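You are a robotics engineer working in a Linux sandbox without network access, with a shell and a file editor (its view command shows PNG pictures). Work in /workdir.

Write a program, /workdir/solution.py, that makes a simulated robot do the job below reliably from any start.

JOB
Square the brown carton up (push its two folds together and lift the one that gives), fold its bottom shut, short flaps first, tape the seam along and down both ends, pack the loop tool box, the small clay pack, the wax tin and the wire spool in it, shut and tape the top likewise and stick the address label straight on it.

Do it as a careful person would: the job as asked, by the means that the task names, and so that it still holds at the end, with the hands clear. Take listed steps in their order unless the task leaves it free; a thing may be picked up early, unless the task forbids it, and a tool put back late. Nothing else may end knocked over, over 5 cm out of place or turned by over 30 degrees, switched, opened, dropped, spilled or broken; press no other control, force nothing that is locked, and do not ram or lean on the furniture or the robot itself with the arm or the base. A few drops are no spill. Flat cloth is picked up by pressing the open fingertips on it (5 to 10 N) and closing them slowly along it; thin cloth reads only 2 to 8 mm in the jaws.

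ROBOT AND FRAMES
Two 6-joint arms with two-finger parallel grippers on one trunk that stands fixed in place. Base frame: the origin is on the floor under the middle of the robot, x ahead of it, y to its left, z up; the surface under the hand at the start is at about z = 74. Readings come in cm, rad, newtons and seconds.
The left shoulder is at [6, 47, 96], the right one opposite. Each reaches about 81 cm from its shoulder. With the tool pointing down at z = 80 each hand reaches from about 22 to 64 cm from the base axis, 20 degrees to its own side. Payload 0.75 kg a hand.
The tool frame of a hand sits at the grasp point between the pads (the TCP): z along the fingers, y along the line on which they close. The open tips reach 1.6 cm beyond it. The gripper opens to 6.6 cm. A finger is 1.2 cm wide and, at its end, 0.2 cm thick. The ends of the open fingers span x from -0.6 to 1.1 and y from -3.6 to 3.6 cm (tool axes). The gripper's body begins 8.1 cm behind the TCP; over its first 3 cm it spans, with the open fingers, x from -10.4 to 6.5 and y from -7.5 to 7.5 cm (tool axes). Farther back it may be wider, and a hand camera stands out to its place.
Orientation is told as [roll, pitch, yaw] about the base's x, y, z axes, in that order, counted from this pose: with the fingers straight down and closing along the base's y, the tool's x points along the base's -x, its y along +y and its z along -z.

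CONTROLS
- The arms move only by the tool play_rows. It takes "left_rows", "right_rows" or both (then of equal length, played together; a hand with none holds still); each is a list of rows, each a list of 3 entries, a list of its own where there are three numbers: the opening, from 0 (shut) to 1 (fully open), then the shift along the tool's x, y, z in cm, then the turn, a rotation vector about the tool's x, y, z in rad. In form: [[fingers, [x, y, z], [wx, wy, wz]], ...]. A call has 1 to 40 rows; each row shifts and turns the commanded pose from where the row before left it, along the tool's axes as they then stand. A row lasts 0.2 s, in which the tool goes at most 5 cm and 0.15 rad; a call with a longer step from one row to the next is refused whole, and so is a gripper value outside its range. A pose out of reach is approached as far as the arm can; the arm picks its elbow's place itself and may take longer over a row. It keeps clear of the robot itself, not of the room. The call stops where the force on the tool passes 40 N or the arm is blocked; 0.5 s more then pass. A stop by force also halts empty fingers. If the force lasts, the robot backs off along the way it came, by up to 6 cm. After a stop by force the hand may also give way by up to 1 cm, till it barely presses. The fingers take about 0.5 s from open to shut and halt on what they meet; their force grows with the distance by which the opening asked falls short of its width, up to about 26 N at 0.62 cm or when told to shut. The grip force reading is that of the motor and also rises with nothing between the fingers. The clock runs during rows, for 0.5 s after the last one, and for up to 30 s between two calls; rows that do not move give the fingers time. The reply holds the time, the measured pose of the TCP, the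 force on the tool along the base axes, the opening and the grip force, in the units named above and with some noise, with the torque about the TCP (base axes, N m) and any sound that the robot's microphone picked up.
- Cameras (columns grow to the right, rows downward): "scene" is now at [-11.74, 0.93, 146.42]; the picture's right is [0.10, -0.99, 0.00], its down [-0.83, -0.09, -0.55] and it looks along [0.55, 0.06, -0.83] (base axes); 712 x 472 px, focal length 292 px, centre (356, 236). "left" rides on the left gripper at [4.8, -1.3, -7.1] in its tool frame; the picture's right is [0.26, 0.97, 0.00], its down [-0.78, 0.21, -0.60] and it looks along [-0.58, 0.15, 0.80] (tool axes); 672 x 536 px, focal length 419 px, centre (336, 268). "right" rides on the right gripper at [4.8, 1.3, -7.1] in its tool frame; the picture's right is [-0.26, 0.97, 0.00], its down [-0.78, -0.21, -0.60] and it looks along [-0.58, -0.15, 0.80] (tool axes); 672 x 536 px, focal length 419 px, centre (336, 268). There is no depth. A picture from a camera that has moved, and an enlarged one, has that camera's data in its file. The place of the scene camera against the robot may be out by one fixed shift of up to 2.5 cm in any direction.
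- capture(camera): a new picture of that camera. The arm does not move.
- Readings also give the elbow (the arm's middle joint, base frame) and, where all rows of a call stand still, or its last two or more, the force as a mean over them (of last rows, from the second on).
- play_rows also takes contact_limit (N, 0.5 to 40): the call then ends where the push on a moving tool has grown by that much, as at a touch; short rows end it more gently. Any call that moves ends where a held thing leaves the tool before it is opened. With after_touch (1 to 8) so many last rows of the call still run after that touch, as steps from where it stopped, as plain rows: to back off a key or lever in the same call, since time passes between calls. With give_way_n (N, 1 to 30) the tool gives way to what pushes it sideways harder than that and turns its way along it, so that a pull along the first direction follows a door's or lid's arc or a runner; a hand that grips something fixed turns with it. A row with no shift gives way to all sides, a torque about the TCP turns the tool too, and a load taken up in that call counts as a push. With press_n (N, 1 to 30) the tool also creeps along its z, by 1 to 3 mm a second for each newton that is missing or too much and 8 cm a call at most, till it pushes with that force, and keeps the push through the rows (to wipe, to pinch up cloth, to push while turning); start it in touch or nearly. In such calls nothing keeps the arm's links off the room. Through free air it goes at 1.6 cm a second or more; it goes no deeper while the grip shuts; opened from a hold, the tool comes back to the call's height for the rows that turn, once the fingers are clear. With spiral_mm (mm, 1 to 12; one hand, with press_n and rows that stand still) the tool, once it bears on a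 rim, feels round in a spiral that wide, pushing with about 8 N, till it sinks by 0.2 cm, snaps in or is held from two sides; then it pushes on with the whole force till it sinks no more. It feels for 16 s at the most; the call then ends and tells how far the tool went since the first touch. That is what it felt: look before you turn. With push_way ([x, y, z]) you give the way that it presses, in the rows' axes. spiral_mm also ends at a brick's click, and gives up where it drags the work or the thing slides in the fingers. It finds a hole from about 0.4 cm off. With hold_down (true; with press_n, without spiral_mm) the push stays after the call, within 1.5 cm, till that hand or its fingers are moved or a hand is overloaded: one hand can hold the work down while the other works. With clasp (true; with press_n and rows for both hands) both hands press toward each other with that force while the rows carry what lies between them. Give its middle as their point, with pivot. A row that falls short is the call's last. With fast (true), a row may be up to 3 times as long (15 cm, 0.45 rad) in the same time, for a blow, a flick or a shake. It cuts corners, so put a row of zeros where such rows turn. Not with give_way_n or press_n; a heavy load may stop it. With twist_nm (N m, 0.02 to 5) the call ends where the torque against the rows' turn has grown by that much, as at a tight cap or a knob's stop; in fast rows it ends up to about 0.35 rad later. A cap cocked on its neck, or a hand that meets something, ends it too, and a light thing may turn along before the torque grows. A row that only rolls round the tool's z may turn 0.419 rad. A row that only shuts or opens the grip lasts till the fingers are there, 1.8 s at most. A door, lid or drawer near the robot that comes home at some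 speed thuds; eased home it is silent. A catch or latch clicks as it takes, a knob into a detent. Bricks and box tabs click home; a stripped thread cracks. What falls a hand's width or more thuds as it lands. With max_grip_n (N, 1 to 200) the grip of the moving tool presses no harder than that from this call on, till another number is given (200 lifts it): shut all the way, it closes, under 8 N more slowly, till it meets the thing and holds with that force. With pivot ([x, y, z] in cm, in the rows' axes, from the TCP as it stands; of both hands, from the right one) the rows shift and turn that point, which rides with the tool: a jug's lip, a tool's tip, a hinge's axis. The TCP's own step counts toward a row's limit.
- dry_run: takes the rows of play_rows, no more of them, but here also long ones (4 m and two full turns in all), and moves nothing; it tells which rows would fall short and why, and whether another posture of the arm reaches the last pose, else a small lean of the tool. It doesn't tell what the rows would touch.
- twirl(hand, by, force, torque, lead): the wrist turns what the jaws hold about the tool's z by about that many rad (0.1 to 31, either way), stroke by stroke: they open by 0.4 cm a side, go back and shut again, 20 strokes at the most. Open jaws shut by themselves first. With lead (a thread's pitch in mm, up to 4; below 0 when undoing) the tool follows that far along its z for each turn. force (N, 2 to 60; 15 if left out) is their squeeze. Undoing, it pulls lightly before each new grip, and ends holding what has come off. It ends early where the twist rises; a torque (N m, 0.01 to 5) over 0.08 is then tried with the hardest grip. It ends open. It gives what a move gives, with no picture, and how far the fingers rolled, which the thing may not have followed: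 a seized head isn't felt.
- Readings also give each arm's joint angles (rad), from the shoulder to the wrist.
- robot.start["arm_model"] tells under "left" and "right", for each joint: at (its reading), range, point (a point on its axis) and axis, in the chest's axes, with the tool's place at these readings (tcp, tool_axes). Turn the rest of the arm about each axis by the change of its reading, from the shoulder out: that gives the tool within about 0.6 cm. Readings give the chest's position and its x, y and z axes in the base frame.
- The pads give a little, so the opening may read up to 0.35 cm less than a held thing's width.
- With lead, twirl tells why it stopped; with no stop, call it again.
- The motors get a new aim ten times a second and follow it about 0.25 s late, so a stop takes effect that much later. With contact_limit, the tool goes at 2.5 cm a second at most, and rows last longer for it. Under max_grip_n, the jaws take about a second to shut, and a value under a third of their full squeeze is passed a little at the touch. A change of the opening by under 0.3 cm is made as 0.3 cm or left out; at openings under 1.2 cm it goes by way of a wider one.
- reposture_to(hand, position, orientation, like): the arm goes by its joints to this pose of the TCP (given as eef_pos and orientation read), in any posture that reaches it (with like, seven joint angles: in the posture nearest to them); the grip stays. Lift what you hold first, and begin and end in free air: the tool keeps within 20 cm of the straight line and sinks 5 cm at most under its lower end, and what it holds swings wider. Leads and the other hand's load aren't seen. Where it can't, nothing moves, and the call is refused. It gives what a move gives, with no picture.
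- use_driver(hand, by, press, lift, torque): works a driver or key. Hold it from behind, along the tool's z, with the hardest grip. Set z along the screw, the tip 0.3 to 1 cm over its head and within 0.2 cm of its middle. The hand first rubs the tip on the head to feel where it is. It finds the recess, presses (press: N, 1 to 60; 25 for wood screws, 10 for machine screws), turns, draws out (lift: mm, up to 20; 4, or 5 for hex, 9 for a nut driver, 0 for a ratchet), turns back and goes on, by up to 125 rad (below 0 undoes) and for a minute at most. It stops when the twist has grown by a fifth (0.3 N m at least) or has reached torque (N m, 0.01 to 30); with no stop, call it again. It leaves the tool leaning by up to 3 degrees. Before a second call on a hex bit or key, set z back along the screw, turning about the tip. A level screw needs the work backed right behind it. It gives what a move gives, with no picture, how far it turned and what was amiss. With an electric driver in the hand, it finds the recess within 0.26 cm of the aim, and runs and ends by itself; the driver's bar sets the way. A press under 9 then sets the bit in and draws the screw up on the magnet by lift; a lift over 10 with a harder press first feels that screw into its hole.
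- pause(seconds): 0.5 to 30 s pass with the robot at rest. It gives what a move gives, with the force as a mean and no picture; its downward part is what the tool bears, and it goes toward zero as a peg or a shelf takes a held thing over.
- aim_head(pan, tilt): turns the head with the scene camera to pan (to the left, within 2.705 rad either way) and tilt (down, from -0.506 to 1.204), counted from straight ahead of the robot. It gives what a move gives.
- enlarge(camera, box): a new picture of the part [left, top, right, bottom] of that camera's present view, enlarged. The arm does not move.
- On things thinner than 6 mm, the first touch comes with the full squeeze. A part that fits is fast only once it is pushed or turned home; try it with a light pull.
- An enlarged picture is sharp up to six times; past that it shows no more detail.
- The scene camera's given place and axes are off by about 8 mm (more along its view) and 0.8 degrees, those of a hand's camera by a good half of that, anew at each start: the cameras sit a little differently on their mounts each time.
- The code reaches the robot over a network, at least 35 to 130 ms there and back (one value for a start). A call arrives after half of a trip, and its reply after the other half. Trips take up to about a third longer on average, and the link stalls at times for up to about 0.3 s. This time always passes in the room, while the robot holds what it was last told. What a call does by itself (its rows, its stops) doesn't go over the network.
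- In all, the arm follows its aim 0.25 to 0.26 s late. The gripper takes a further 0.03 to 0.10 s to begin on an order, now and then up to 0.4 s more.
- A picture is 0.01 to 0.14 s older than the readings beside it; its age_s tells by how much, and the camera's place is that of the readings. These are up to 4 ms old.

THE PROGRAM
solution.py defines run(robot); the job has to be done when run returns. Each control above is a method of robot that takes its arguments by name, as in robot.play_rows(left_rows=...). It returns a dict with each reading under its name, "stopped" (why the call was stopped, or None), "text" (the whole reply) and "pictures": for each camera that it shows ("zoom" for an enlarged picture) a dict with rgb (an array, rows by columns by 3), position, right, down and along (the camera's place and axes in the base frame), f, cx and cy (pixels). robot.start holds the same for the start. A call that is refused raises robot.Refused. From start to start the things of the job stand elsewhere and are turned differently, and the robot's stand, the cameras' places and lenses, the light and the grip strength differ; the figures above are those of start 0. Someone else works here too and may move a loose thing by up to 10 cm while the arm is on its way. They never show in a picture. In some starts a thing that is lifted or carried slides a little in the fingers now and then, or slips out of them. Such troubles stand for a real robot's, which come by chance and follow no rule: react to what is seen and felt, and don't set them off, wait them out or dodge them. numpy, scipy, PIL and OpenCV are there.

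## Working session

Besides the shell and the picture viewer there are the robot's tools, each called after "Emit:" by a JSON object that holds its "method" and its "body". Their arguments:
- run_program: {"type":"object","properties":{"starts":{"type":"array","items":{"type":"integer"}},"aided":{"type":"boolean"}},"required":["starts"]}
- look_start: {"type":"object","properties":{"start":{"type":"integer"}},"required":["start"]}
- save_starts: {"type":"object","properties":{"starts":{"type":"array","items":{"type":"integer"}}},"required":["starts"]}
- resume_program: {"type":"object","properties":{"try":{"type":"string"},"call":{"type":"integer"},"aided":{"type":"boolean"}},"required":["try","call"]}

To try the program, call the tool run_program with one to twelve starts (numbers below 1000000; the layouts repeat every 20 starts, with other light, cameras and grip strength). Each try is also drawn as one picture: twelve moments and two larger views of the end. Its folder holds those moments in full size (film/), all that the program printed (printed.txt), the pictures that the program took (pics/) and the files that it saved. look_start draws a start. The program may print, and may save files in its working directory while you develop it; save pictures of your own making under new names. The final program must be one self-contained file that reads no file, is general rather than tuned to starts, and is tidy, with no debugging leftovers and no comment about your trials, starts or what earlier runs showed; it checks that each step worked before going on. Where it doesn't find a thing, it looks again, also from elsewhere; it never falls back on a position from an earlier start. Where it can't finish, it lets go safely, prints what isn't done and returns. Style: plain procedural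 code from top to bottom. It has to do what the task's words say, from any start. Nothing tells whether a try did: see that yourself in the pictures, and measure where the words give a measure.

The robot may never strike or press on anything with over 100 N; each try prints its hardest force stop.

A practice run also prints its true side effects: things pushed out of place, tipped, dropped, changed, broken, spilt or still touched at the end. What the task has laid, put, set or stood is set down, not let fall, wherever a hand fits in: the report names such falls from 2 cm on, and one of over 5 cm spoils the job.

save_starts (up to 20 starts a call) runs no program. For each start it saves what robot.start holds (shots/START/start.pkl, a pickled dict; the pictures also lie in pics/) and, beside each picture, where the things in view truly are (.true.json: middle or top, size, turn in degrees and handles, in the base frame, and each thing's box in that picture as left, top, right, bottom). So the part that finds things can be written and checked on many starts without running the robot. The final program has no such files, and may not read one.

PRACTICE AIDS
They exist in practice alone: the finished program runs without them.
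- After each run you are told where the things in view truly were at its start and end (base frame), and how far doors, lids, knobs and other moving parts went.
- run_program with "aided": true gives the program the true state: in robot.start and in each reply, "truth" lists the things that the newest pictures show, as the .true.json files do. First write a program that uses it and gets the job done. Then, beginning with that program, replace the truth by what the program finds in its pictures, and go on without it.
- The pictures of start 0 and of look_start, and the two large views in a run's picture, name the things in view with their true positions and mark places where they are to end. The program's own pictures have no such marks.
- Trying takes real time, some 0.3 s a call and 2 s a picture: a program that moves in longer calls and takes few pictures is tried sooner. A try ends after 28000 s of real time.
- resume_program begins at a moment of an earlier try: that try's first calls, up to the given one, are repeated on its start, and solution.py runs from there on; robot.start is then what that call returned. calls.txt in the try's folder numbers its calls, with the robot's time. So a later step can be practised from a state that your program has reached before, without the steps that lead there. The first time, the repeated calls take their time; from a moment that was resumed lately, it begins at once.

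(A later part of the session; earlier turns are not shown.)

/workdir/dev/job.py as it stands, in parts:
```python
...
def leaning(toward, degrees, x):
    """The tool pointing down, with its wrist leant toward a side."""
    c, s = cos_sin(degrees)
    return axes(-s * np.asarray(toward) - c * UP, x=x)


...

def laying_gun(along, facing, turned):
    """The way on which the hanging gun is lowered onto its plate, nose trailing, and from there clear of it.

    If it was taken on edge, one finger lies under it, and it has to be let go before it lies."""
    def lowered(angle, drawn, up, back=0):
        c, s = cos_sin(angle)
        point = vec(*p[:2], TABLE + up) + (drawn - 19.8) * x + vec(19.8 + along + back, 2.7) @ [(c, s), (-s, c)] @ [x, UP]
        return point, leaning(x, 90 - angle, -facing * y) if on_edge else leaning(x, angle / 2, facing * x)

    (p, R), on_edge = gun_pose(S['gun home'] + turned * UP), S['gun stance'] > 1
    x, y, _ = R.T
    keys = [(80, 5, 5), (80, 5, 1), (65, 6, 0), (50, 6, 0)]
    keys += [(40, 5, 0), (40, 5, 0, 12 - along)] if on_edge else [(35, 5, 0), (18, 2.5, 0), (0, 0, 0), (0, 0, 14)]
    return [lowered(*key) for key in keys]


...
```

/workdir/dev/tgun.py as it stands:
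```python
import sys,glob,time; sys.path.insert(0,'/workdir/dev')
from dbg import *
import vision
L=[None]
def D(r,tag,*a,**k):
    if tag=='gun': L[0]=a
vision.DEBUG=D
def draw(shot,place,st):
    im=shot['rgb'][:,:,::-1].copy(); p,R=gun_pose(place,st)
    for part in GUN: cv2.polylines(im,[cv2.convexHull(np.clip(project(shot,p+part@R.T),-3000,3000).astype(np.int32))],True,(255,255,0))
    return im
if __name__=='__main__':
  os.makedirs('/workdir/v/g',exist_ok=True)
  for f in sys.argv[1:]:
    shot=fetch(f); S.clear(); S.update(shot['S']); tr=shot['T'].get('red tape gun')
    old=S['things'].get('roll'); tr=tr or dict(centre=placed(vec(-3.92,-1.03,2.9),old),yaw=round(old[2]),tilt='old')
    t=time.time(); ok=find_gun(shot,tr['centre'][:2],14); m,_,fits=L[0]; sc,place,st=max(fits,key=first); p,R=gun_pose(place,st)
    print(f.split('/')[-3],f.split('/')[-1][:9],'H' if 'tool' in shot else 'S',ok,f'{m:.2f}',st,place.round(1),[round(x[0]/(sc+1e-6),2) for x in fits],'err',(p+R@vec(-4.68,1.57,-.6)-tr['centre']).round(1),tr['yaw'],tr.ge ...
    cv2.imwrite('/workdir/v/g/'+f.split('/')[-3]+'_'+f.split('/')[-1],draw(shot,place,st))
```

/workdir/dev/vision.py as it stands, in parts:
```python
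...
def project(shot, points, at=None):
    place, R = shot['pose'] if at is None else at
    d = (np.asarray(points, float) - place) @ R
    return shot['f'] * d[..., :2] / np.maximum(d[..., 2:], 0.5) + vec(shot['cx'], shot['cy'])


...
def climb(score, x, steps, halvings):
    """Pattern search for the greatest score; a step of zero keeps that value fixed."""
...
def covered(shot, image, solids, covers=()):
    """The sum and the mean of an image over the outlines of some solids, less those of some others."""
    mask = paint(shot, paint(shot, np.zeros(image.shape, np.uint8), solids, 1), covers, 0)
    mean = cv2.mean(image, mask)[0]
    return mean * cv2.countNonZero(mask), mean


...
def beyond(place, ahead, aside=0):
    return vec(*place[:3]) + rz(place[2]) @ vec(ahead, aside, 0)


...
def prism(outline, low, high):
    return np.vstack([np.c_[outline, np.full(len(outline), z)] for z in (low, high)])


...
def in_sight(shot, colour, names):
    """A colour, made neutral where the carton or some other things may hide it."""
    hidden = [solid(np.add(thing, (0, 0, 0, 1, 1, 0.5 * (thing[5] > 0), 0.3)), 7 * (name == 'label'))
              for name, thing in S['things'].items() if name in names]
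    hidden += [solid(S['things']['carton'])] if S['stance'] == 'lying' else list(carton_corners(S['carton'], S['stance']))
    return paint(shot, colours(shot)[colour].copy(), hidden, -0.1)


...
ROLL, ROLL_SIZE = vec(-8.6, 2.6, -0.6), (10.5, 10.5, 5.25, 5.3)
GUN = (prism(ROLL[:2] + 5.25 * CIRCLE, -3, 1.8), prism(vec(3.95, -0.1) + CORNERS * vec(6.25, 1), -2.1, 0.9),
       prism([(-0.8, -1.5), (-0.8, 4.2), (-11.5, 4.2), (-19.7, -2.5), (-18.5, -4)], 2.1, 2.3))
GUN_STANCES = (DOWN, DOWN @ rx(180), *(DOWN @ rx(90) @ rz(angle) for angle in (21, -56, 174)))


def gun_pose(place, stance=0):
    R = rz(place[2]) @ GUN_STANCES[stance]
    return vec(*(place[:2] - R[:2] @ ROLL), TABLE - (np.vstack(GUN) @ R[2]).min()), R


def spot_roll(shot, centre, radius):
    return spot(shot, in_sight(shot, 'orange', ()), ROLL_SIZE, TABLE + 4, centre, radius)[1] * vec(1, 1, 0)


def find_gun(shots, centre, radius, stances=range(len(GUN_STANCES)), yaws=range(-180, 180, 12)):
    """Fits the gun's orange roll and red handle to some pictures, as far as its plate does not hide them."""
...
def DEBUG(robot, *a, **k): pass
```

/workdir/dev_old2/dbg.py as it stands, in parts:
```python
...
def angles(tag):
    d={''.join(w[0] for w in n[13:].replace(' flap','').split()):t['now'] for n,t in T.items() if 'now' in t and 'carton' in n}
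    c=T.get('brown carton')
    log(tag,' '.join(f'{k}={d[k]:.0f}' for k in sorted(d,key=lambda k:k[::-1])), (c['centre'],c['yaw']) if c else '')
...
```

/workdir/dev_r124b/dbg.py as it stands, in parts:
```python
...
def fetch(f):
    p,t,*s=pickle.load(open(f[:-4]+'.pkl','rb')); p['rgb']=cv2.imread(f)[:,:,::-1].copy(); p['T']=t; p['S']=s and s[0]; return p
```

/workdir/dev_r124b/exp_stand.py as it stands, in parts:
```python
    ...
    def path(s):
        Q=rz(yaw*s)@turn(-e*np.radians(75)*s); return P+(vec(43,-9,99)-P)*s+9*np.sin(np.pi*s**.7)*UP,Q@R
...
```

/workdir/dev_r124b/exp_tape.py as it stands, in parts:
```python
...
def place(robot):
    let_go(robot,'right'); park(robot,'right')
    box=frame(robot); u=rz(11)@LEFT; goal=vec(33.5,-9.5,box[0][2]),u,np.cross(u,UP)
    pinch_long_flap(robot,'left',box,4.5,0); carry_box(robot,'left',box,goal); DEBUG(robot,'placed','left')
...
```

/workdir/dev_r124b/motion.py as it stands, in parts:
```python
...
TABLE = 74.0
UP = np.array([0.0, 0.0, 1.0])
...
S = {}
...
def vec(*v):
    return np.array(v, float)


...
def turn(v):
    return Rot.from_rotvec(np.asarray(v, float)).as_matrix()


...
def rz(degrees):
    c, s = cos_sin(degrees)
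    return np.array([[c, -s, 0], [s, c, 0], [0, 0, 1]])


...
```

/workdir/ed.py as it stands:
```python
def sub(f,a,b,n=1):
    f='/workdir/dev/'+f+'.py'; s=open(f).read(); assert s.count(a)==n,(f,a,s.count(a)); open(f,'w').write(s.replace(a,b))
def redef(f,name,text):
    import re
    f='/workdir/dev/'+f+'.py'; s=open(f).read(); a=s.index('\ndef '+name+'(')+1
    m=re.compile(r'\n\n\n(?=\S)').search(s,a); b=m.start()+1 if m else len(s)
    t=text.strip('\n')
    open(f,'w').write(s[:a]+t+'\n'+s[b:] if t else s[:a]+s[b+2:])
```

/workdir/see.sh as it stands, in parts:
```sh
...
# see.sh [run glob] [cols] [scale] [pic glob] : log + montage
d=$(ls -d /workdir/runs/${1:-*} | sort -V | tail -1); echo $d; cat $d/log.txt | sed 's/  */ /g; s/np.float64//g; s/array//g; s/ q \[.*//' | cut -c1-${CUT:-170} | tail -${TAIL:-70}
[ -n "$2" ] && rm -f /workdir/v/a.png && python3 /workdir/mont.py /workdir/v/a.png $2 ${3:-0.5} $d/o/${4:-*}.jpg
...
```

View /workdir/v/a.png

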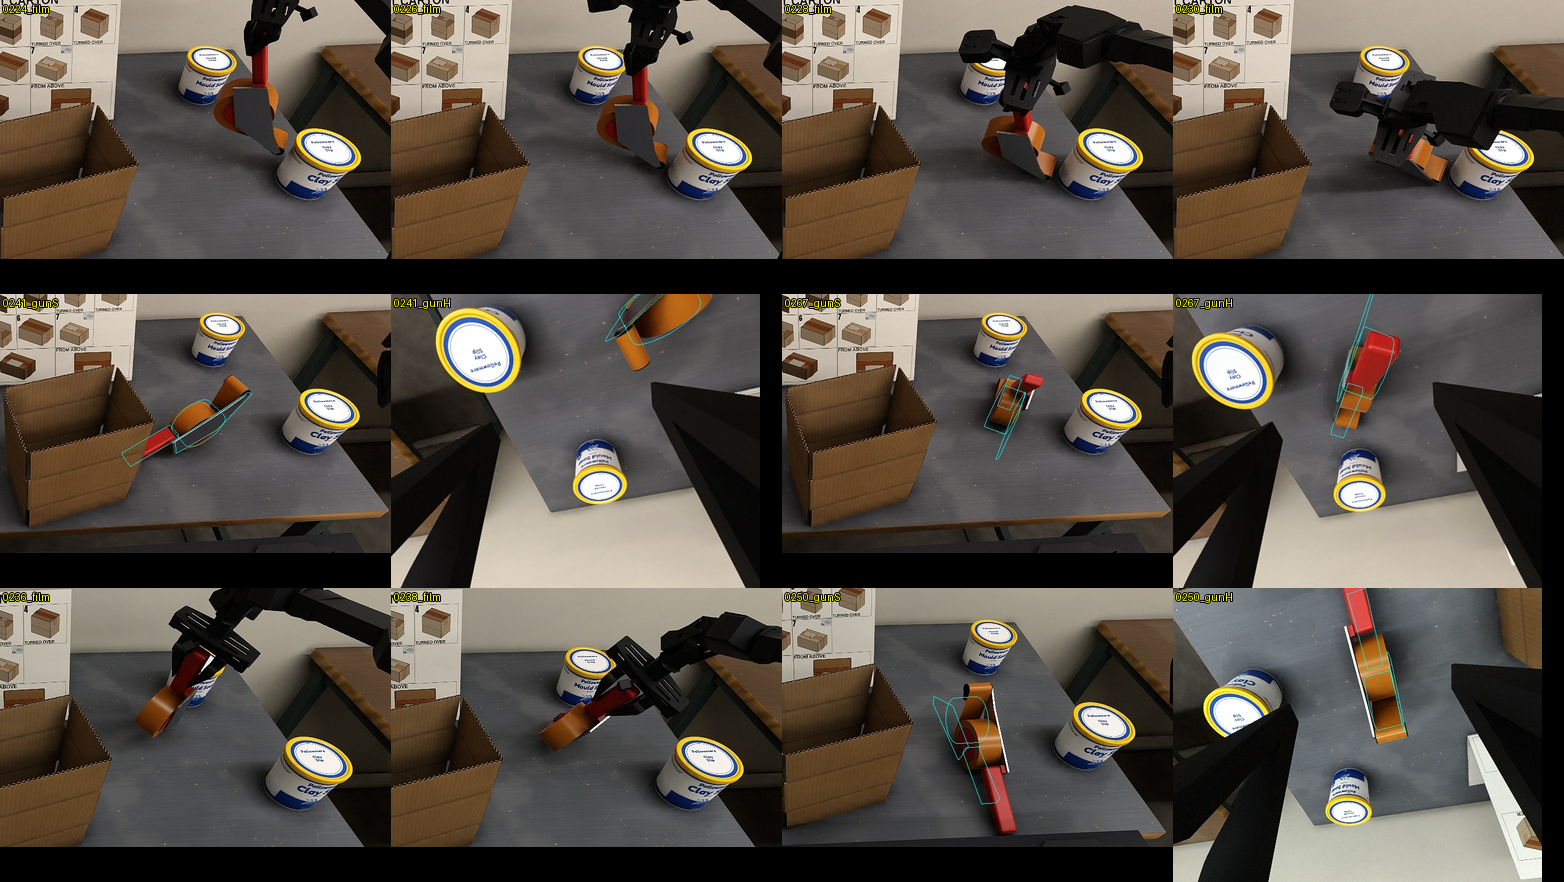

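```bash
cd /workdir; for s in 2 12 13; do echo "=== $s"; sed -n '/== done 4/,$p' runs/126_start$s/log.txt | sed 's/  */ /g' | grep -E "\] gun |note (draw|replace)|dropped|MISHAP" | cut -c1-110; done; ls /tmp/*.py; cat dev/dbg.py | head -40; sed -n '/^def covered/,/^def /p;/^def in_sight/,/^def /p;/^def climb/,/^def /p;/^def spot(/,/^def /p;/^def prism/,/^def /p' dev/vision.py
```

```text
=== 2
[188] gun 0.84 0 [ 57.4 -47.2 4.5] next 0.0 err [ 0.1 -0.3 -0. ] 5.0 0
dropped
[217] gun 0.88 2 [ 55.2 -45.2 55.5] next 0.83 err [ 0.4 -0.3 -0.1] 56.0 90
[217] note replace 6 1 0 -35 1.8
[246] gun 0.87 0 [ 46.5 -53.5 -53.6] next 0.64 err [ 0.4 0. -0. ] -53.0 0
[246] note replace 6 1 0 0 2.4
[275] gun 0.86 0 [ 57.4 -47. 4.1] next 0.74
[278] gun 0.83 0 [ 57.1 -46.8 5.2] next 0.0 err [ 0.2 -0. -0. ] 4.0 0
dropped
[307] gun 0.89 2 [ 51. -36.2 82.9] next 0.83 err [ 0.6 -0.2 -0.1] 83.0 90
[307] note replace 6 1 0 -35 1.8
[333] gun 0.89 2 [ 54.4 -43.9 -83.2] next 0.42 err [ 0.6 0.2 -0.1] -84.0 90
[333] note replace 2.5 1 0 -35 0.1
[360] gun 0.87 0 [ 47.4 -54.8 -112.5] next 0.77 err [ 0.5 0.3 -0. ] -113.0 0
[360] note replace 6 1 0 0 2.4
[391] gun 0.86 0 [ 58.2 -46.8 4.9] next 0.75
[394] gun 0.84 0 [ 58.1 -46.5 6. ] next 0.0 err [ 0.3 0.1 -0. ] 5.0 0
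dropped
[423] gun 0.87 2 [ 58.8 -44.4 81. ] next 0.84
[423] note replace 6 1 15 -35 0.4
[451] gun 0.82 0 [ 43. -47.4 -99.8] next 0.77 err [ 0.4 0.2 -0. ] -101.0 0
[451] note replace 6 1 -15 0 2.2
[479] gun 0.84 0 [ 58.6 -46.8 4.9] next 0.76
[482] gun 0.80 0 [ 58.2 -46.8 5.6] next 0.0 err [ 0. -0.1 -0. ] 5.0 0
dropped
[511] gun 0.92 2 [ 53.8 -36.8 102.8] next 0.81
[511] note replace 6 1 0 -35 1.8
[537] gun 0.89 0 [ 48.5 -52.9 -82.1] next 0.74 err [ 0.4 0.1 -0. ] -83.0 0
[537] note replace 6 1 0 0 2.4
[566] gun 0.87 0 [ 57.9 -46.9 4.9] next 0.75
=== 12
[180] gun 0.90 0 [ 52. -42. 4.5] next 0.0 err [-0.2 -0. -0. ] 5.0 0
dropped
[210] gun 0.86 2 [ 53.6 -40.9 61.1] next 0.79 err [-0. -0.2 -0.1] 62.0 90
[210] note replace 6 1 15 -35 0.4
[237] gun 0.86 0 [ 40.8 -47.5 -58.1] next 0.66 err [ 0. 0.1 -0. ] -59.0 0
[237] note replace 6 1 0 0 2.4
[268] gun 0.87 0 [ 52. -42. 4.5] next 0.74 err [-0. -0. -0.] 5.0 0
[271] gun 0.91 0 [ 51.9 -42. 4.5] next 0.0 err [-0.2 -0. -0. ] 5.0 0
dropped
[300] gun 0.75 2 [ 47.1 -35.6 78.4] next 0.82 err [ 0.2 -0.2 -0.1] 79.0 90
[300] note replace 2.5 -1 -15 35 1.5
[327] gun 0.87 0 [ 48.2 -54.2 -3.8] next 0.74 err [-0. -0. -0.] -3.0 0
[327] note replace 6 1 0 0 2.3
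[355] gun 0.85 0 [ 51.8 -42. 4.5] next 0.74 err [-0.2 -0. -0. ] 5.0 0
[358] gun 0.89 0 [ 51.9 -42. 4.5] next 0.0 err [-0.1 -0. -0. ] 5.0 0
dropped
[385] gun 0.80 0 [ 51. -39.1 86.2] next 0.77 err [ 0.1 -0.1 -0. ] 87.0 0
[385] note replace 6 1 -15 0 2.2
[416] gun 0.85 0 [ 52.5 -42. 4.5] next 0.73 err [-0. -0. -0.] 5.0 0
[419] gun 0.92 0 [ 52.6 -42. 4.5] next 0.0 err [ 0.1 -0. -0. ] 5.0 0
dropped
[448] gun 0.81 0 [ 60.5 -33.8 120. ] next 0.76
[448] note replace 6 1 0 0 -2.7
[448] note draw 0 1 [-11.5 -3.1 0. ]
[458] gun 0.78 0 [ 49.5 -36.6 120. ] next 0.69
[458] note replace 6 1 0 0 2.4
[489] gun 0.86 0 [ 52.5 -42. 4.9] next 0.74 err [-0.1 0.1 -0. ] 5.0 0
=== 13
[148] gun 0.92 0 [ 52.9 -41.4 5.6] next 0.0 err [ 0.7 0.5 -0. ] 5.0 0
dropped
[179] gun 0.75 2 [ 54.1 -37.1 73.5] next 0.79 err [ 1.1 0.5 -0.1] 73.0 90
[179] note replace 2.5 -1 -15 35 1.5
[206] gun 0.78 2 [ 53.4 -43.8 -7.1] next 1.0 err [ 5.6 -0.1 -0.1] -7.0 90
[206] note replace 6 1 0 -35 1.8
[209] MISHAP stopped in row 2 (right hand): the force on the tool passed its limit at 50 N (the readings are f
[231] gun 0.78 2 [ 54.1 -43.6 -6.8] next 0.99 err [ 5.4 0. -0.1] -7.0 90
[231] note replace 6 1 0 -35 1.8
[258] gun 0.71 2 [ 41.1 -35.9 -129. ] next 0.55 err [ 1. 0.6 -0.1] -130.0 90
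[258] note replace 2.5 1 15 -35 -2.2
[258] note draw 0 1 [ 8.1 -10.2 0. ]
[271] gun 0.73 1 [ 43.9 -41.1 -132. ] next 0.39 err [ 1.4 0.1 -0.3] -136.0 176
[271] note replace 6 1 0 0 2.4
[302] gun 0.86 0 [ 52.6 -41. 7.5] next 0.75 err [ 0.9 0.5 -0. ] 6.0 0
[305] gun 0.94 0 [ 52.6 -41. 7.1] next 0.0 err [ 0.9 0.5 -0. ] 6.0 0
dropped
[336] gun 0.73 2 [ 54.6 -36.6 71.2] next 0.79
[336] note replace 2.5 -1 -15 35 1.5
[364] gun 0.79 0 [ 57.6 -49.9 -26.2] next 0.69
[364] note replace 6 1 0 0 2.4
[395] gun 0.88 0 [ 53.2 -41. 6.4] next 0.75 err [ 1. 0.5 -0. ] 5.0 0
[398] gun 0.92 0 [ 53.1 -41. 6. ] next 0.0 err [ 0.8 0.6 -0. ] 5.0 0
dropped
[429] gun 0.88 2 [ 50.8 -37.6 77.6] next 0.8 err [ 1. 0.3 -0.1] 78.0 90
[429] note replace 2.5 -1 -15 35 1.5
[454] gun 0.93 0 [ 56.6 -49.5 -4.1] next 0.74
[457] gun 0.92 0 [ 56.6 -49.2 -3.4] next 0.0 err [ 1. 0.8 -0. ] -5.0 0
dropped
[486] gun 0.90 2 [ 50.5 -40. 80.2] next 0.79 err [ 1.2 0.4 -0.1] 81.0 90
[486] note replace 6 1 15 -35 0.4
[512] gun 0.68 0 [ 37.5 -43.9 -91.5] next 0.8 err [ 1. 0.5 -0. ] -93.0 0
[512] note replace 2.5 1 -15 0 1.7
[542] gun 0.84 0 [ 53.4 -41. 7.1] next 0.76 err [ 0.9 0.7 -0. ] 5.0 0
/tmp/a.py
/tmp/b.py
/tmp/c.py
/tmp/c1.py
/tmp/c2.py
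/tmp/c3.py
/tmp/e.py
/tmp/e1.py
/tmp/e2.py
/tmp/e3.py
/tmp/e4.py
/tmp/g.py
/tmp/g2.py
/tmp/hm.py
/tmp/hm2.py
/tmp/hs.py
/tmp/hs2.py
/tmp/hs3.py
/tmp/hv.py
/tmp/it.py
/tmp/it2.py
/tmp/l.py
/tmp/np.py
/tmp/pk.py
/tmp/pk2.py
/tmp/pk3.py
/tmp/pk4.py
/tmp/pl.py
/tmp/plan.py
/tmp/r.py
/tmp/r2.py
/tmp/reach.py
/tmp/rect.py
/tmp/sag.py
/tmp/sn.py
/tmp/t.py
/tmp/v.py
/tmp/w.py
import pickle,json,os,sys,traceback
import numpy as np
from vision import *
np.set_printoptions(precision=2,suppress=True,linewidth=200)
def force(h): return np.array(S['read'][h+'_contact_force'])
class Counter:
    def __init__(s,robot,n=0): s._r=robot; s.n=n; s.start=robot.start; s.Refused=robot.Refused
    def __getattr__(s,name):
        f=getattr(s._r,name)
        def g(**k):
            s.n+=1
            try: r=f(**k)
            except s.Refused as e: log(f'  [{s.n}] REFUSED',name,str(e)[:150]); raise
            if 'truth' in r: T.clear(); T.update({t['name']:t for t in r['truth']}); TT.update(T)
            if r.get('stopped'): log(f'  [{s.n}] STOP',r['stopped'][:150])
            extra=[l for l in r['text'].split('\n') if l and not l.startswith(('left_','right_','time_s','chest','head pan','right joints','left joints','stopped','stops so','taken')) and 'times; it has' not in l and 'the force is the mean' not in l]
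            if extra and name!='dry_run': log(f'  [{s.n}] TEXT',extra)
            if name=='play_rows':
                REC.append((s.n,S.get('step'),*[(tip(h),S[h]['aim'][0]+S[h]['aim'][1]@TIP,np.array(r[h+'_contact_force']),r[h+'_width']) for h in HANDS if not note(r) is None]))
            return r
        return g
T={}; TT={}; REC=[]
_log=[None]
def log(*a):
    if _log[0] is None: _log[0]=open('log.txt','w')
    print(*a,file=_log[0],flush=True)
def st(tag,*hands):
    for h in hands or HANDS:
        p,R=pose(h); a=S[h]['aim']
        log(tag,h[0],'tip',tip(h).round(1),'e',(p-a[0]).round(1),'er',np.degrees(rotvec(R@a[1].T)).round(0),'F',force(h).round(0),'w',width(h),'q',joints(h).round(1))
def keep(p,name):
    os.makedirs('s',exist_ok=True)
    cv2.imwrite(f's/{name}.png',p['rgb'][:,:,::-1]); pickle.dump(({k:v for k,v in p.items() if k!='rgb'},dict(T),{k:S.get(k) for k in ('carton','stance','things','station')}),open(f's/{name}.pkl','wb'))
def fetch(f):
    p,t,*s=pickle.load(open(f[:-4]+'.pkl','rb')); p['rgb']=cv2.imread(f)[:,:,::-1].copy(); p['T']=t; p['S']=s and s[0]; return p
def climb(score, x, steps, halvings):
    """Pattern search for the greatest score; a step of zero keeps that value fixed."""
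    x, best = np.array(x, float), score(x)
    for size in 0.5 ** np.arange(halvings + 1):
        for _ in range(12):
            start = x
            for step in np.diag(steps)[np.nonzero(steps)[0]] * size:
                best, x = max([(best, x)] + [(score(y), y) for y in (x + step, x - step)], key=first)
            if x is start:
                break
            best, x = max([(best, x), (score(2 * x - start), 2 * x - start)], key=first)
    return x, best


def paint(shot, image, solids, value):
def covered(shot, image, solids, covers=()):
    """The sum and the mean of an image over the outlines of some solids, less those of some others."""
    mask = paint(shot, paint(shot, np.zeros(image.shape, np.uint8), solids, 1), covers, 0)
    mean = cv2.mean(image, mask)[0]
    return mean * cv2.countNonZero(mask), mean


def balanced(shot):
def prism(outline, low, high):
    return np.vstack([np.c_[outline, np.full(len(outline), z)] for z in (low, high)])


def solid(thing, foot=0):
def spot(shot, image, size, z, centre, radius, hollow=99):
    """How well a footprint at height z fills a colour that ends round it, and the place where it does so best."""
    reach = int(np.hypot(*size[:2])) + 7
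    view, grid = plan_view(shot, image, z, centre, radius + reach / 2)
    patch, found = np.stack(np.meshgrid(*[np.arange(-reach, reach + 1) / 2] * 2, indexing='ij'), -1), []
    for yaw in range(-80, 100, 180 if size[2] else 10):
        out = beside(patch, (0, 0, yaw, *size))
        inside, ring = (out < 0) & (out > -hollow), (out > 0.7) & (out < 3)
        match = cv2.filter2D(np.nan_to_num(view, nan=-0.3), -1, (inside / inside.sum() - ring / ring.sum()) / 2)
        match = match[reach:-reach, reach:-reach]
        k = np.unravel_index(match.argmax(), match.shape)
        found.append((match[k], vec(*grid[reach:, reach:][k][:2], yaw)))
    return max(found, key=first)


def fit_solids(shot, image, solids, guess, turns=True):
def in_sight(shot, colour, names):
    """A colour, made neutral where the carton or some other things may hide it."""
    hidden = [solid(np.add(thing, (0, 0, 0, 1, 1, 0.5 * (thing[5] > 0), 0.3)), 7 * (name == 'label'))
              for name, thing in S['things'].items() if name in names]
    hidden += [solid(S['things']['carton'])] if S['stance'] == 'lying' else list(carton_corners(S['carton'], S['stance']))
    return paint(shot, colours(shot)[colour].copy(), hidden, -0.1)


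def item_colour(shot, name):
```

```bash
cd /workdir; cat > /tmp/e.py <<'E'
import sys; sys.path.insert(0,'/workdir')
from ed import *
sub('vision','''GUN = (prism(ROLL[:2] + 5.25 * CIRCLE, -3, 1.8), prism(vec(3.95, -0.1) + CORNERS * vec(6.25, 1), -2.1, 0.9),
       prism([(-0.8, -1.5), (-0.8, 4.2), (-11.5, 4.2), (-19.7, -2.5), (-18.5, -4)], 2.1, 2.3))
GUN_STANCES = (DOWN, DOWN @ rx(180), *(DOWN @ rx(90) @ rz(angle) for angle in (21, -56, 174)))
''','''GUN = (prism(ROLL[:2] + 5.25 * CIRCLE, -3, 1.8), prism(vec(3.95, -0.1) + CORNERS * vec(6.25, 1), -2.1, 0.9),
       prism([(-12, -1.5), (-18.5, -1.9), (-19.7, -3.2), (-18.5, -4.4)], -3, 1.8),
       prism([(-0.8, -1.5), (-0.8, 4.2), (-11.5, 4.2), (-19.7, -2.5), (-18.5, -4)], 2.1, 2.3))
GUN_STANCES = ((0, 0), (0, 180), (-21, 90), (56, 90), (186, 90))
''')
redef('vision','gun_pose','''def gun_pose(place, raised=0, rolled=0):
    """The pose of the gun on the table with its roll over a place, its handle raised and its plate rolled off the table by some angles."""
    R = rz(place[2]) @ ry(raised) @ DOWN @ rx(rolled)
    return vec(*(place[:2] - R[:2] @ ROLL), TABLE - (np.vstack(GUN) @ R[2]).min()), R
''')
E
cat ed.py; python3 /tmp/e.py; cat /tmp/g2.py | head -40; grep -n "gun stance\|GUN_STANCES\|gun_pose\|find_gun" dev/{vision,job,front,back,hooks,mock}.py | cut -c1-150
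```

```text
def sub(f,a,b,n=1):
    f='/workdir/dev/'+f+'.py'; s=open(f).read(); assert s.count(a)==n,(f,a,s.count(a)); open(f,'w').write(s.replace(a,b))
def redef(f,name,text):
    import re
    f='/workdir/dev/'+f+'.py'; s=open(f).read(); a=s.index('\ndef '+name+'(')+1
    m=re.compile(r'\n\n\n(?=\S)').search(s,a); b=m.start()+1 if m else len(s)
    t=text.strip('\n')
    open(f,'w').write(s[:a]+t+'\n'+s[b:] if t else s[:a]+s[b+2:])
import sys,glob; sys.path.insert(0,'/workdir/dev')
from tgun import *
E=[]
for f in sorted(glob.glob('/workdir/runs/12[45]_*/s/*_gun.png')+glob.glob('/workdir/runs/11[23]_*/s/*_gun.png')):
    shot=fetch(f); S.clear(); S.update(shot['S']); old=S['things'].get('roll')
    if 'tool' not in shot or shot['tool'][0][2]>95 or abs(old[2]-5)>10 or '124_start46' in f or '124_start50' in f: continue
    ok=find_gun([shot],old,12,[0],old[2]+np.arange(-36,37,12)); E.append((*(S['gun']-old[:3]),L[0][0]) if ok else (9,9,9,L[0][0]))
E=np.array(E); print(len(E),np.percentile(E,[0,5,50,95,100],axis=0))
dev/vision.py:434:GUN_STANCES = ((0, 0), (0, 180), (-21, 90), (56, 90), (186, 90))
dev/vision.py:437:def gun_pose(place, raised=0, rolled=0):
dev/vision.py:447:def find_gun(shots, centre, radius, stances=range(len(GUN_STANCES)), yaws=range(-180, 180, 12)):
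dev/vision.py:450:        p, R = gun_pose(place, stance)
dev/vision.py:468:        S['gun'], S['gun stance'] = place, stance
dev/job.py:315:    path = [gun_pose(place)]
dev/job.py:331:        if not find_gun([take(robot, 'right')], known, 12, [0], known[2] + np.arange(-36, 37, 12)):
dev/job.py:346:        if find_gun([above, head], (x, y), 15):
dev/job.py:375:    p, R = gun_pose(S['gun'], S['gun stance'])
dev/job.py:376:    x = np.cross(R[:, 2 if S['gun stance'] > 1 else 1], -UP)
dev/job.py:393:    (p, R), on_edge = gun_pose(S['gun home'] + turned * UP), S['gun stance'] > 1
dev/job.py:440:    ready = S['gun stance'] == 0 and np.hypot(*off[:2]) < 12 and abs((off[2] + 180) % 360 - 180) < 20
dev/hooks.py:23:        m,shots,fits=a; place,sc,stn=max(fits,key=lambda f:f[1]); p,R=gun_pose(place,stn); tr=T.get('red tape gun')
dev/mock.py:56:        p=S['gun']=vec(48+ox,-37.3+oy,6); S['gun stance']=0; S['things'].update(roll=(*p,10.5,10.5,5.25,5.3),handle=(*beyond(p,-12.55,-
dev/mock.py:65:    setall(spot_roll=lambda *a:vec(48,-40,0),colours=lambda s:__import__('collections').defaultdict(lambda:np.ones(3)),spot_label=lambd
```

```bash
cd /workdir; cat > /tmp/e.py <<'E'
import sys; sys.path.insert(0,'/workdir')
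from ed import *
redef('vision','find_gun','''def find_gun(shots, centre, radius, stances=GUN_STANCES, yaws=range(-180, 180, 12)):
    """Fits the gun's orange roll, red handle and orange roller to some pictures, as far as its plate does not hide them."""
    def shown(place, stance, parts=slice(3)):
        p, R = gun_pose(place, *stance)
        solids = [p + part @ R.T for part in GUN]
        return np.array([covered(shot, orange, solids[parts], solids[3:] if (shot['pose'][0] - p) @ R[:, 2] > 2.3 else ())
                         for shot, orange in zip(shots, oranges)])

    def fit(stance):
        def score(place):
            return shown(place, stance)[:, 0] @ pixels * (0.97 if any(stance) else 1)

        guesses = sorted(roll + list(product((-4, 0, 4), (-4, 0, 4), yaws)), key=score)[-3:]
        return [(*climb(score, guess, vec(2, 2, 6), 4), stance) for guess in guesses]

    roll, oranges = spot_roll(shots[0], centre, radius), [in_sight(shot, 'orange', ()) for shot in shots]
    pixels = [np.sum((roll + TABLE * UP - shot['pose'][0]) ** 2) / shot['f'] ** 2 for shot in shots]
    fits = [found for stance in stances for found in fit(stance)]
    place, _, stance = max(fits, key=lambda found: found[1])
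    match = min(shown(place, stance, slice(k, k + 1))[:, 1].max() for k in (0, 1))
    if match > 0.25:
        S['gun'], S['gun stance'] = place, stance
        S['things'].update(roll=(*place, *ROLL_SIZE[:3], 10.5 if stance[0] else 5.3), handle=(*beyond(place, -12.55, -2.7), 12.5, 2, 0, 4.4))
    DEBUG(None, 'gun', match, shots, fits)
    return match > 0.25
''')
sub('job',"known, 12, [0], known[2]","known, 12, [(0, 0)], known[2]")
sub('job',"""    p, R = gun_pose(S['gun'], S['gun stance'])
    x = np.cross(R[:, 2 if S['gun stance'] > 1 else 1], -UP)
""","""    p, R = gun_pose(S['gun'], *S['gun stance'])
    x = np.cross(UP, -R[:, 2] if S['gun stance'][1] == 90 else R[:, 1])
""")
sub('job',"S['gun stance'] == 0 and","S['gun stance'] == (0, 0) and")
redef('job','laying_gun','''def laying_gun(along, facing, turned):
    """The way on which the hanging gun is lowered onto its plate, and from there clear of it.

    Taken on edge, it is lowered onto its roll and tipped over till it will settle on its plate."""
    def lowered(raised, rolled, up, back=0):
        p, R = gun_pose(beyond(place, 0, rolled / 12), raised, rolled)
        tool = turn(np.radians(rolled - start) * x) @ leaning(x, raised / 2, facing * x)
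        return p + R @ vec(along, 0, -0.5) + up * UP - back * tool[:, 2], tool

    place, start = S['gun home'] + turned * UP, S['gun stance'][1] % 180
    x = -rz(place[2])[:, 0]
    keys = [(80, start, 5), (80, start, 1), *[(raised, start, 0) for raised in (65, 50, 35, 18, 0)]]
    return [lowered(*key) for key in keys + ([(0, 62, 0), (0, 35, 0), (0, 35, 1, 7)] if start else [(0, 0, 0, 14)])]
''')
sub('hooks','p,R=gun_pose(place,stn)','p,R=gun_pose(place,*stn)')
sub('mock',"S['gun stance']=0","S['gun stance']=(0,0)")
E
python3 /tmp/e.py; grep -n "def beyond" -A4 dev/vision.py; cat dev/tgun.py /tmp/r.py
```

```text
322:def beyond(place, ahead, aside=0):
323-    return vec(*place[:3]) + rz(place[2]) @ vec(ahead, aside, 0)
324-
325-
326-def beside(points, thing):
import sys,glob,time; sys.path.insert(0,'/workdir/dev')
from dbg import *
import vision
L=[None]
def D(r,tag,*a,**k):
    if tag=='gun': L[0]=a
vision.DEBUG=D
def draw(shot,place,st):
    im=shot['rgb'][:,:,::-1].copy(); p,R=gun_pose(place,st)
    for part in GUN: cv2.polylines(im,[cv2.convexHull(np.clip(project(shot,p+part@R.T),-3000,3000).astype(np.int32))],True,(255,255,0))
    return im
if __name__=='__main__':
  os.makedirs('/workdir/v/g',exist_ok=True)
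  for f in sys.argv[1:]:
    shot=fetch(f); S.clear(); S.update(shot['S']); tr=shot['T'].get('red tape gun')
    old=S['things'].get('roll'); tr=tr or dict(centre=placed(vec(-3.92,-1.03,2.9),old),yaw=round(old[2]),tilt='old')
    t=time.time(); ok=find_gun(shot,tr['centre'][:2],14); m,_,fits=L[0]; sc,place,st=max(fits,key=first); p,R=gun_pose(place,st)
    print(f.split('/')[-3],f.split('/')[-1][:9],'H' if 'tool' in shot else 'S',ok,f'{m:.2f}',st,place.round(1),[round(x[0]/(sc+1e-6),2) for x in fits],'err',(p+R@vec(-4.68,1.57,-.6)-tr['centre']).round(1),tr['yaw'],tr.get('tilt'),f'{time.time()-t:.1f}s')
    cv2.imwrite('/workdir/v/g/'+f.split('/')[-3]+'_'+f.split('/')[-1],draw(shot,place,st))
import sys; sys.path.insert(0,'/workdir/dev')
import job
from back import *
class Stop(Exception): pass
out=[]
def D(r,tag,*a):
    out.append(a[1:]); raise Stop
job.DEBUG=D
rng=np.random.default_rng(0)
for ox,oy in((-5,0),(0,-7),(5,-15),(5,0),(-5,-15)):
  for fn,sts in((replace_gun,(0,1)),(replace_gun,(2,3,4))):
    out.clear()
    for k in range(40):
        S.clear(); home=vec(48+ox,-37.3+oy,6); S['edge']=26+ox
        S['things']={'carton':(np.clip(32.5+ox,33.5,37),-10.4,13.5,23,23,0,17.5),'right tub':(46+ox,-62+oy,0,*TUB)}
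        while True:
            p=home+vec(rng.uniform(-14,10),rng.uniform(-12,8),rng.uniform(-180,180)); st=rng.choice(sts); g,R=gun_pose(p,st)
            if min(clearance(g+np.vstack(GUN)@R.T,['right tub']),clearance(g+np.vstack(GUN)@R.T,['carton'])+3)>0: break
        S.update({'gun':p,'gun stance':st,'gun home':home}); S['things'].update(roll=(*p,10.5,10.5,5.25,5.3+5.2*(st>1)),handle=(*beyond(p,-12.55,-2.7),12.5,2,0,4.4))
        try: fn(None)
        except Stop: pass
    m=np.array([o[-1] for o in out]); print(ox,oy,fn.__name__,np.sort(m)[[0,1,2,3,4,6,10,20]].round(1),'first',np.unique([o[3] for o in out],return_counts=True))
```

```bash
cd /workdir; cat > /tmp/g.py <<'E'
import sys,glob; sys.path.insert(0,'/workdir/dev')
from tgun import *
from multiprocessing import Pool
def one(f):
    a=fetch(f); b=fetch(f.replace('gunH','gunS')); S.clear(); S.update(a['S']); tr=a['T'].get('red tape gun') or b['T'].get('red tape gun')
    if not tr: return None
    c=a['tool'][0][:2]+vec(8,0); t=time.time()
    ok=find_gun([a,b],c,15); m,_,fits=L[0]; place,sc,st=max(fits,key=lambda f:f[1]); p,R=gun_pose(place,*st); e=p+R@vec(-4.68,1.57,-.6)-tr['centre']
    return f.split('/')[-3][:11]+' '+f.split('/')[-1][:4],ok,m,st,place,max(f[1] for f in fits if f[2]!=st)/(sc+1e-6),e,tr['yaw'],tr.get('tilt'),time.time()-t
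fs=[f.replace('gunS','gunH') for f in sorted(glob.glob('/workdir/runs/12[5-9]_*/s/*_gunS.png'))]
if len(sys.argv)>1: fs=[f for f in fs if any(a in f for a in sys.argv[1:])]
with Pool(2) as P: R=[r for r in P.map(one,fs) if r]
bad=[r for r in R if not r[1] or np.abs(r[6]).max()>1.7 or r[5]>.9]
for n,ok,m,st,pl,nx,e,yaw,tilt,t in bad: print(n,ok,f'{m:.2f}',st,pl.round(0),f'{nx:.2f}',e.round(1),yaw,tilt)
print(len(R),len(bad),np.mean([r[-1] for r in R]),np.percentile([r[5] for r in R],[10,50,90]))
E
OMP_NUM_THREADS=1 timeout 570 python3 /tmp/g.py
```

```text
126_start15 0421 True 0.94 (-21, 90) [ 46. -52.  89.] 0.73 [ 1.7 -0.1 -2.4] 78.0 90
126_start3 0267 True 0.72 (56, 90) [ 52. -53. -26.] 0.99 [-1.6  1.5  1.5] -29.0 90
126_start3 0297 False 0.00 (-21, 90) [  45.   -5. -101.] 1.03 [-7.1 53.6 -3.9] -11.0 90
126_start3 0301 True 0.41 (-21, 90) [ 54. -56. 125.] 0.94 [ 3.7 -4.2 -3.9] -11.0 90
126_start3 0328 True 0.84 (56, 90) [ 52. -54. -10.] 0.64 [-1.7  1.   1.5] -11.0 90
126_start3 0332 False 0.00 (-21, 90) [  46.   -5. -105.] 1.06 [-6.3 53.7 -3.9] -11.0 90
126_start3 0336 True 0.47 (-21, 90) [ 54. -56. 125.] 0.94 [ 3.8 -4.1 -3.9] -11.0 90
126_start3 0365 True 0.85 (56, 90) [ 53. -54. -10.] 0.62 [-1.9  1.   1.5] -11.0 90
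126_start7 0255 False 0.03 (-21, 90) [ 46. -40. -78.] 0.46 [ 0.9 -0.3 -0.1] -77.0 90
126_start7 0271 False 0.01 (-21, 90) [ 46. -39. -75.] 0.47 [ 0.9 -0.4 -0.1] -74.0 90
126_start7 0286 False 0.00 (-21, 90) [ 46. -39. -73.] 0.48 [ 0.9 -0.4 -0.1] -73.0 90
126_start7 0303 True 0.71 (-21, 90) [ 46. -40. 117.] 0.94 [ 2.1 -3.7 -2.9] -71.0 90
126_start7 0327 False 0.00 (-21, 90) [ 47. -38. -71.] 0.52 [ 0.9 -0.3 -0.1] -71.0 90
126_start7 0341 False 0.00 (-21, 90) [ 47. -37. -75.] 0.50 [ 0.8 -0.3 -0.1] -75.0 90
126_start9 0322 False 0.09 (-21, 90) [ 45. -40.   0.] 0.73 [ 0.6  0.6 -0.1] 3.0 90
126_start9 0348 False 0.09 (-21, 90) [ 46. -40.   2.] 0.75 [ 0.6  0.4 -0.1] 4.0 90
126_start9 0373 False 0.10 (-21, 90) [ 47. -40.   3.] 0.75 [ 0.7  0.4 -0.1] 5.0 90
75 17 1.1279608694712322 [0.46 0.61 0.75]
```

```bash
cd /workdir; cat > /tmp/v.py <<'E'
import sys,glob; sys.path.insert(0,'/workdir/dev')
from tgun import *
import vision
out=[]
for n in ('126_start9/s/0322','126_start3/s/0328','126_start7/s/0303','126_start15/s/0421'):
    f='/workdir/runs/'+n+'_gunH.png'; a=fetch(f); b=fetch(f.replace('gunH','gunS')); S.clear(); S.update(a['S']); tr=a['T'].get('red tape gun') or b['T'].get('red tape gun')
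    c=a['tool'][0][:2]+vec(8,0)
    ok=find_gun([a,b],c,15,[(r,90) for r in range(-21,75,7)]+[(186,90)]); m,_,fits=L[0]; place,sc,st=max(fits,key=lambda f:f[1]); p,R=gun_pose(place,*st); e=p+R@vec(-4.68,1.57,-.6)-tr['centre']
    print(n,m,st,place.round(1),e.round(1),tr['yaw'])
    for k,shot in enumerate((a,b)):
        im=shot['rgb'][:,:,::-1].copy()
        for part in GUN: cv2.polylines(im,[cv2.convexHull(np.clip(project(shot,p+part@R.T),-3000,3000).astype(np.int32))],True,(255,255,0))
        cv2.imwrite(f'/workdir/v/x{len(out)}.png',im); out.append(0)
E
python3 /tmp/v.py; python3 mont.py v/a.png 4 0.55 v/x[0-7].png; sed -n '/^def colours/,/^def /p' dev/vision.py
```

```text
126_start9/s/0322 0.09361178660099892 (-21, 90) [ 45.4 -40.4   0.4] [ 0.6  0.6 -0.1] 3.0
126_start3/s/0328 0.8941603520059247 (49, 90) [ 54.7 -54.8 -10.1] [0.1 0.6 0.2] -11.0
126_start7/s/0303 0.9006526017306252 (28, 90) [ 47.3 -42.4 -69.8] [ 0.5 -0.2  0.3] -71.0
126_start15/s/0421 0.8769257801230668 (14, 90) [ 46.2 -52.   78. ] [ 1.   0.2 -0. ] 78.0
def colours(shot):
    """For each colour, an image that runs from -1 where it is surely absent to 1 where it surely is."""
    if 'colours' not in shot:
        rgb = balanced(shot)
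        level = rgb.mean(2)
        r, g, b = np.moveaxis(rgb / (level[..., None] + 0.15), 2, 0)
        bright, warm = ramp(level, 1.35, 1.75), ramp(r - b, 0.12, 0.28)
        red, green = ramp(r - 1.7 * g, 0, 0.5), ramp(g - np.maximum(r, b), 0.1, 0.3)
        blue = np.minimum(ramp(b - np.maximum(r, g), 0.15, 0.45), ramp(rgb[..., 2], 0.4, 0.8))
        shot['colours'] = dict(
            red=np.maximum(red, np.minimum(bright, 0)), green=np.maximum(green, np.minimum(bright, 0)),
            blue=np.maximum(blue, np.minimum(bright, 0)), orange=np.maximum(ramp(r - b, 0.85, 1.2), -np.clip((level - 0.3) / 0.25, 0.1, 1)),
            cream=np.minimum(np.maximum(bright, np.minimum(warm, 0.5)), -np.maximum(green, ramp(r - 2.2 * g, 0, 0.5))),
            white=np.minimum(ramp(level, 0.4, 2), ramp(r - b, 0.6, 0.3)),
            pale=np.minimum(np.minimum(ramp(r - b, 0.6, 0.4), -green), ramp(shot['rgb'].mean(2), 40, 80)),
            yellow=np.minimum(ramp(g - b, 0.5, 0.8), ramp(r - g, 0.6, 0.4)),
            brown=np.maximum(ramp(r - b, 0.2, 0.5), -np.clip((level - 0.35) / 0.25, 0.1, 1)),
            shades=np.dstack([np.log(level + 0.1), 0.7 * (r - b)]))
    return shot['colours']


# ---------------------------------------------------------------- the flat carton and the calibration

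def flat_model(place):
```

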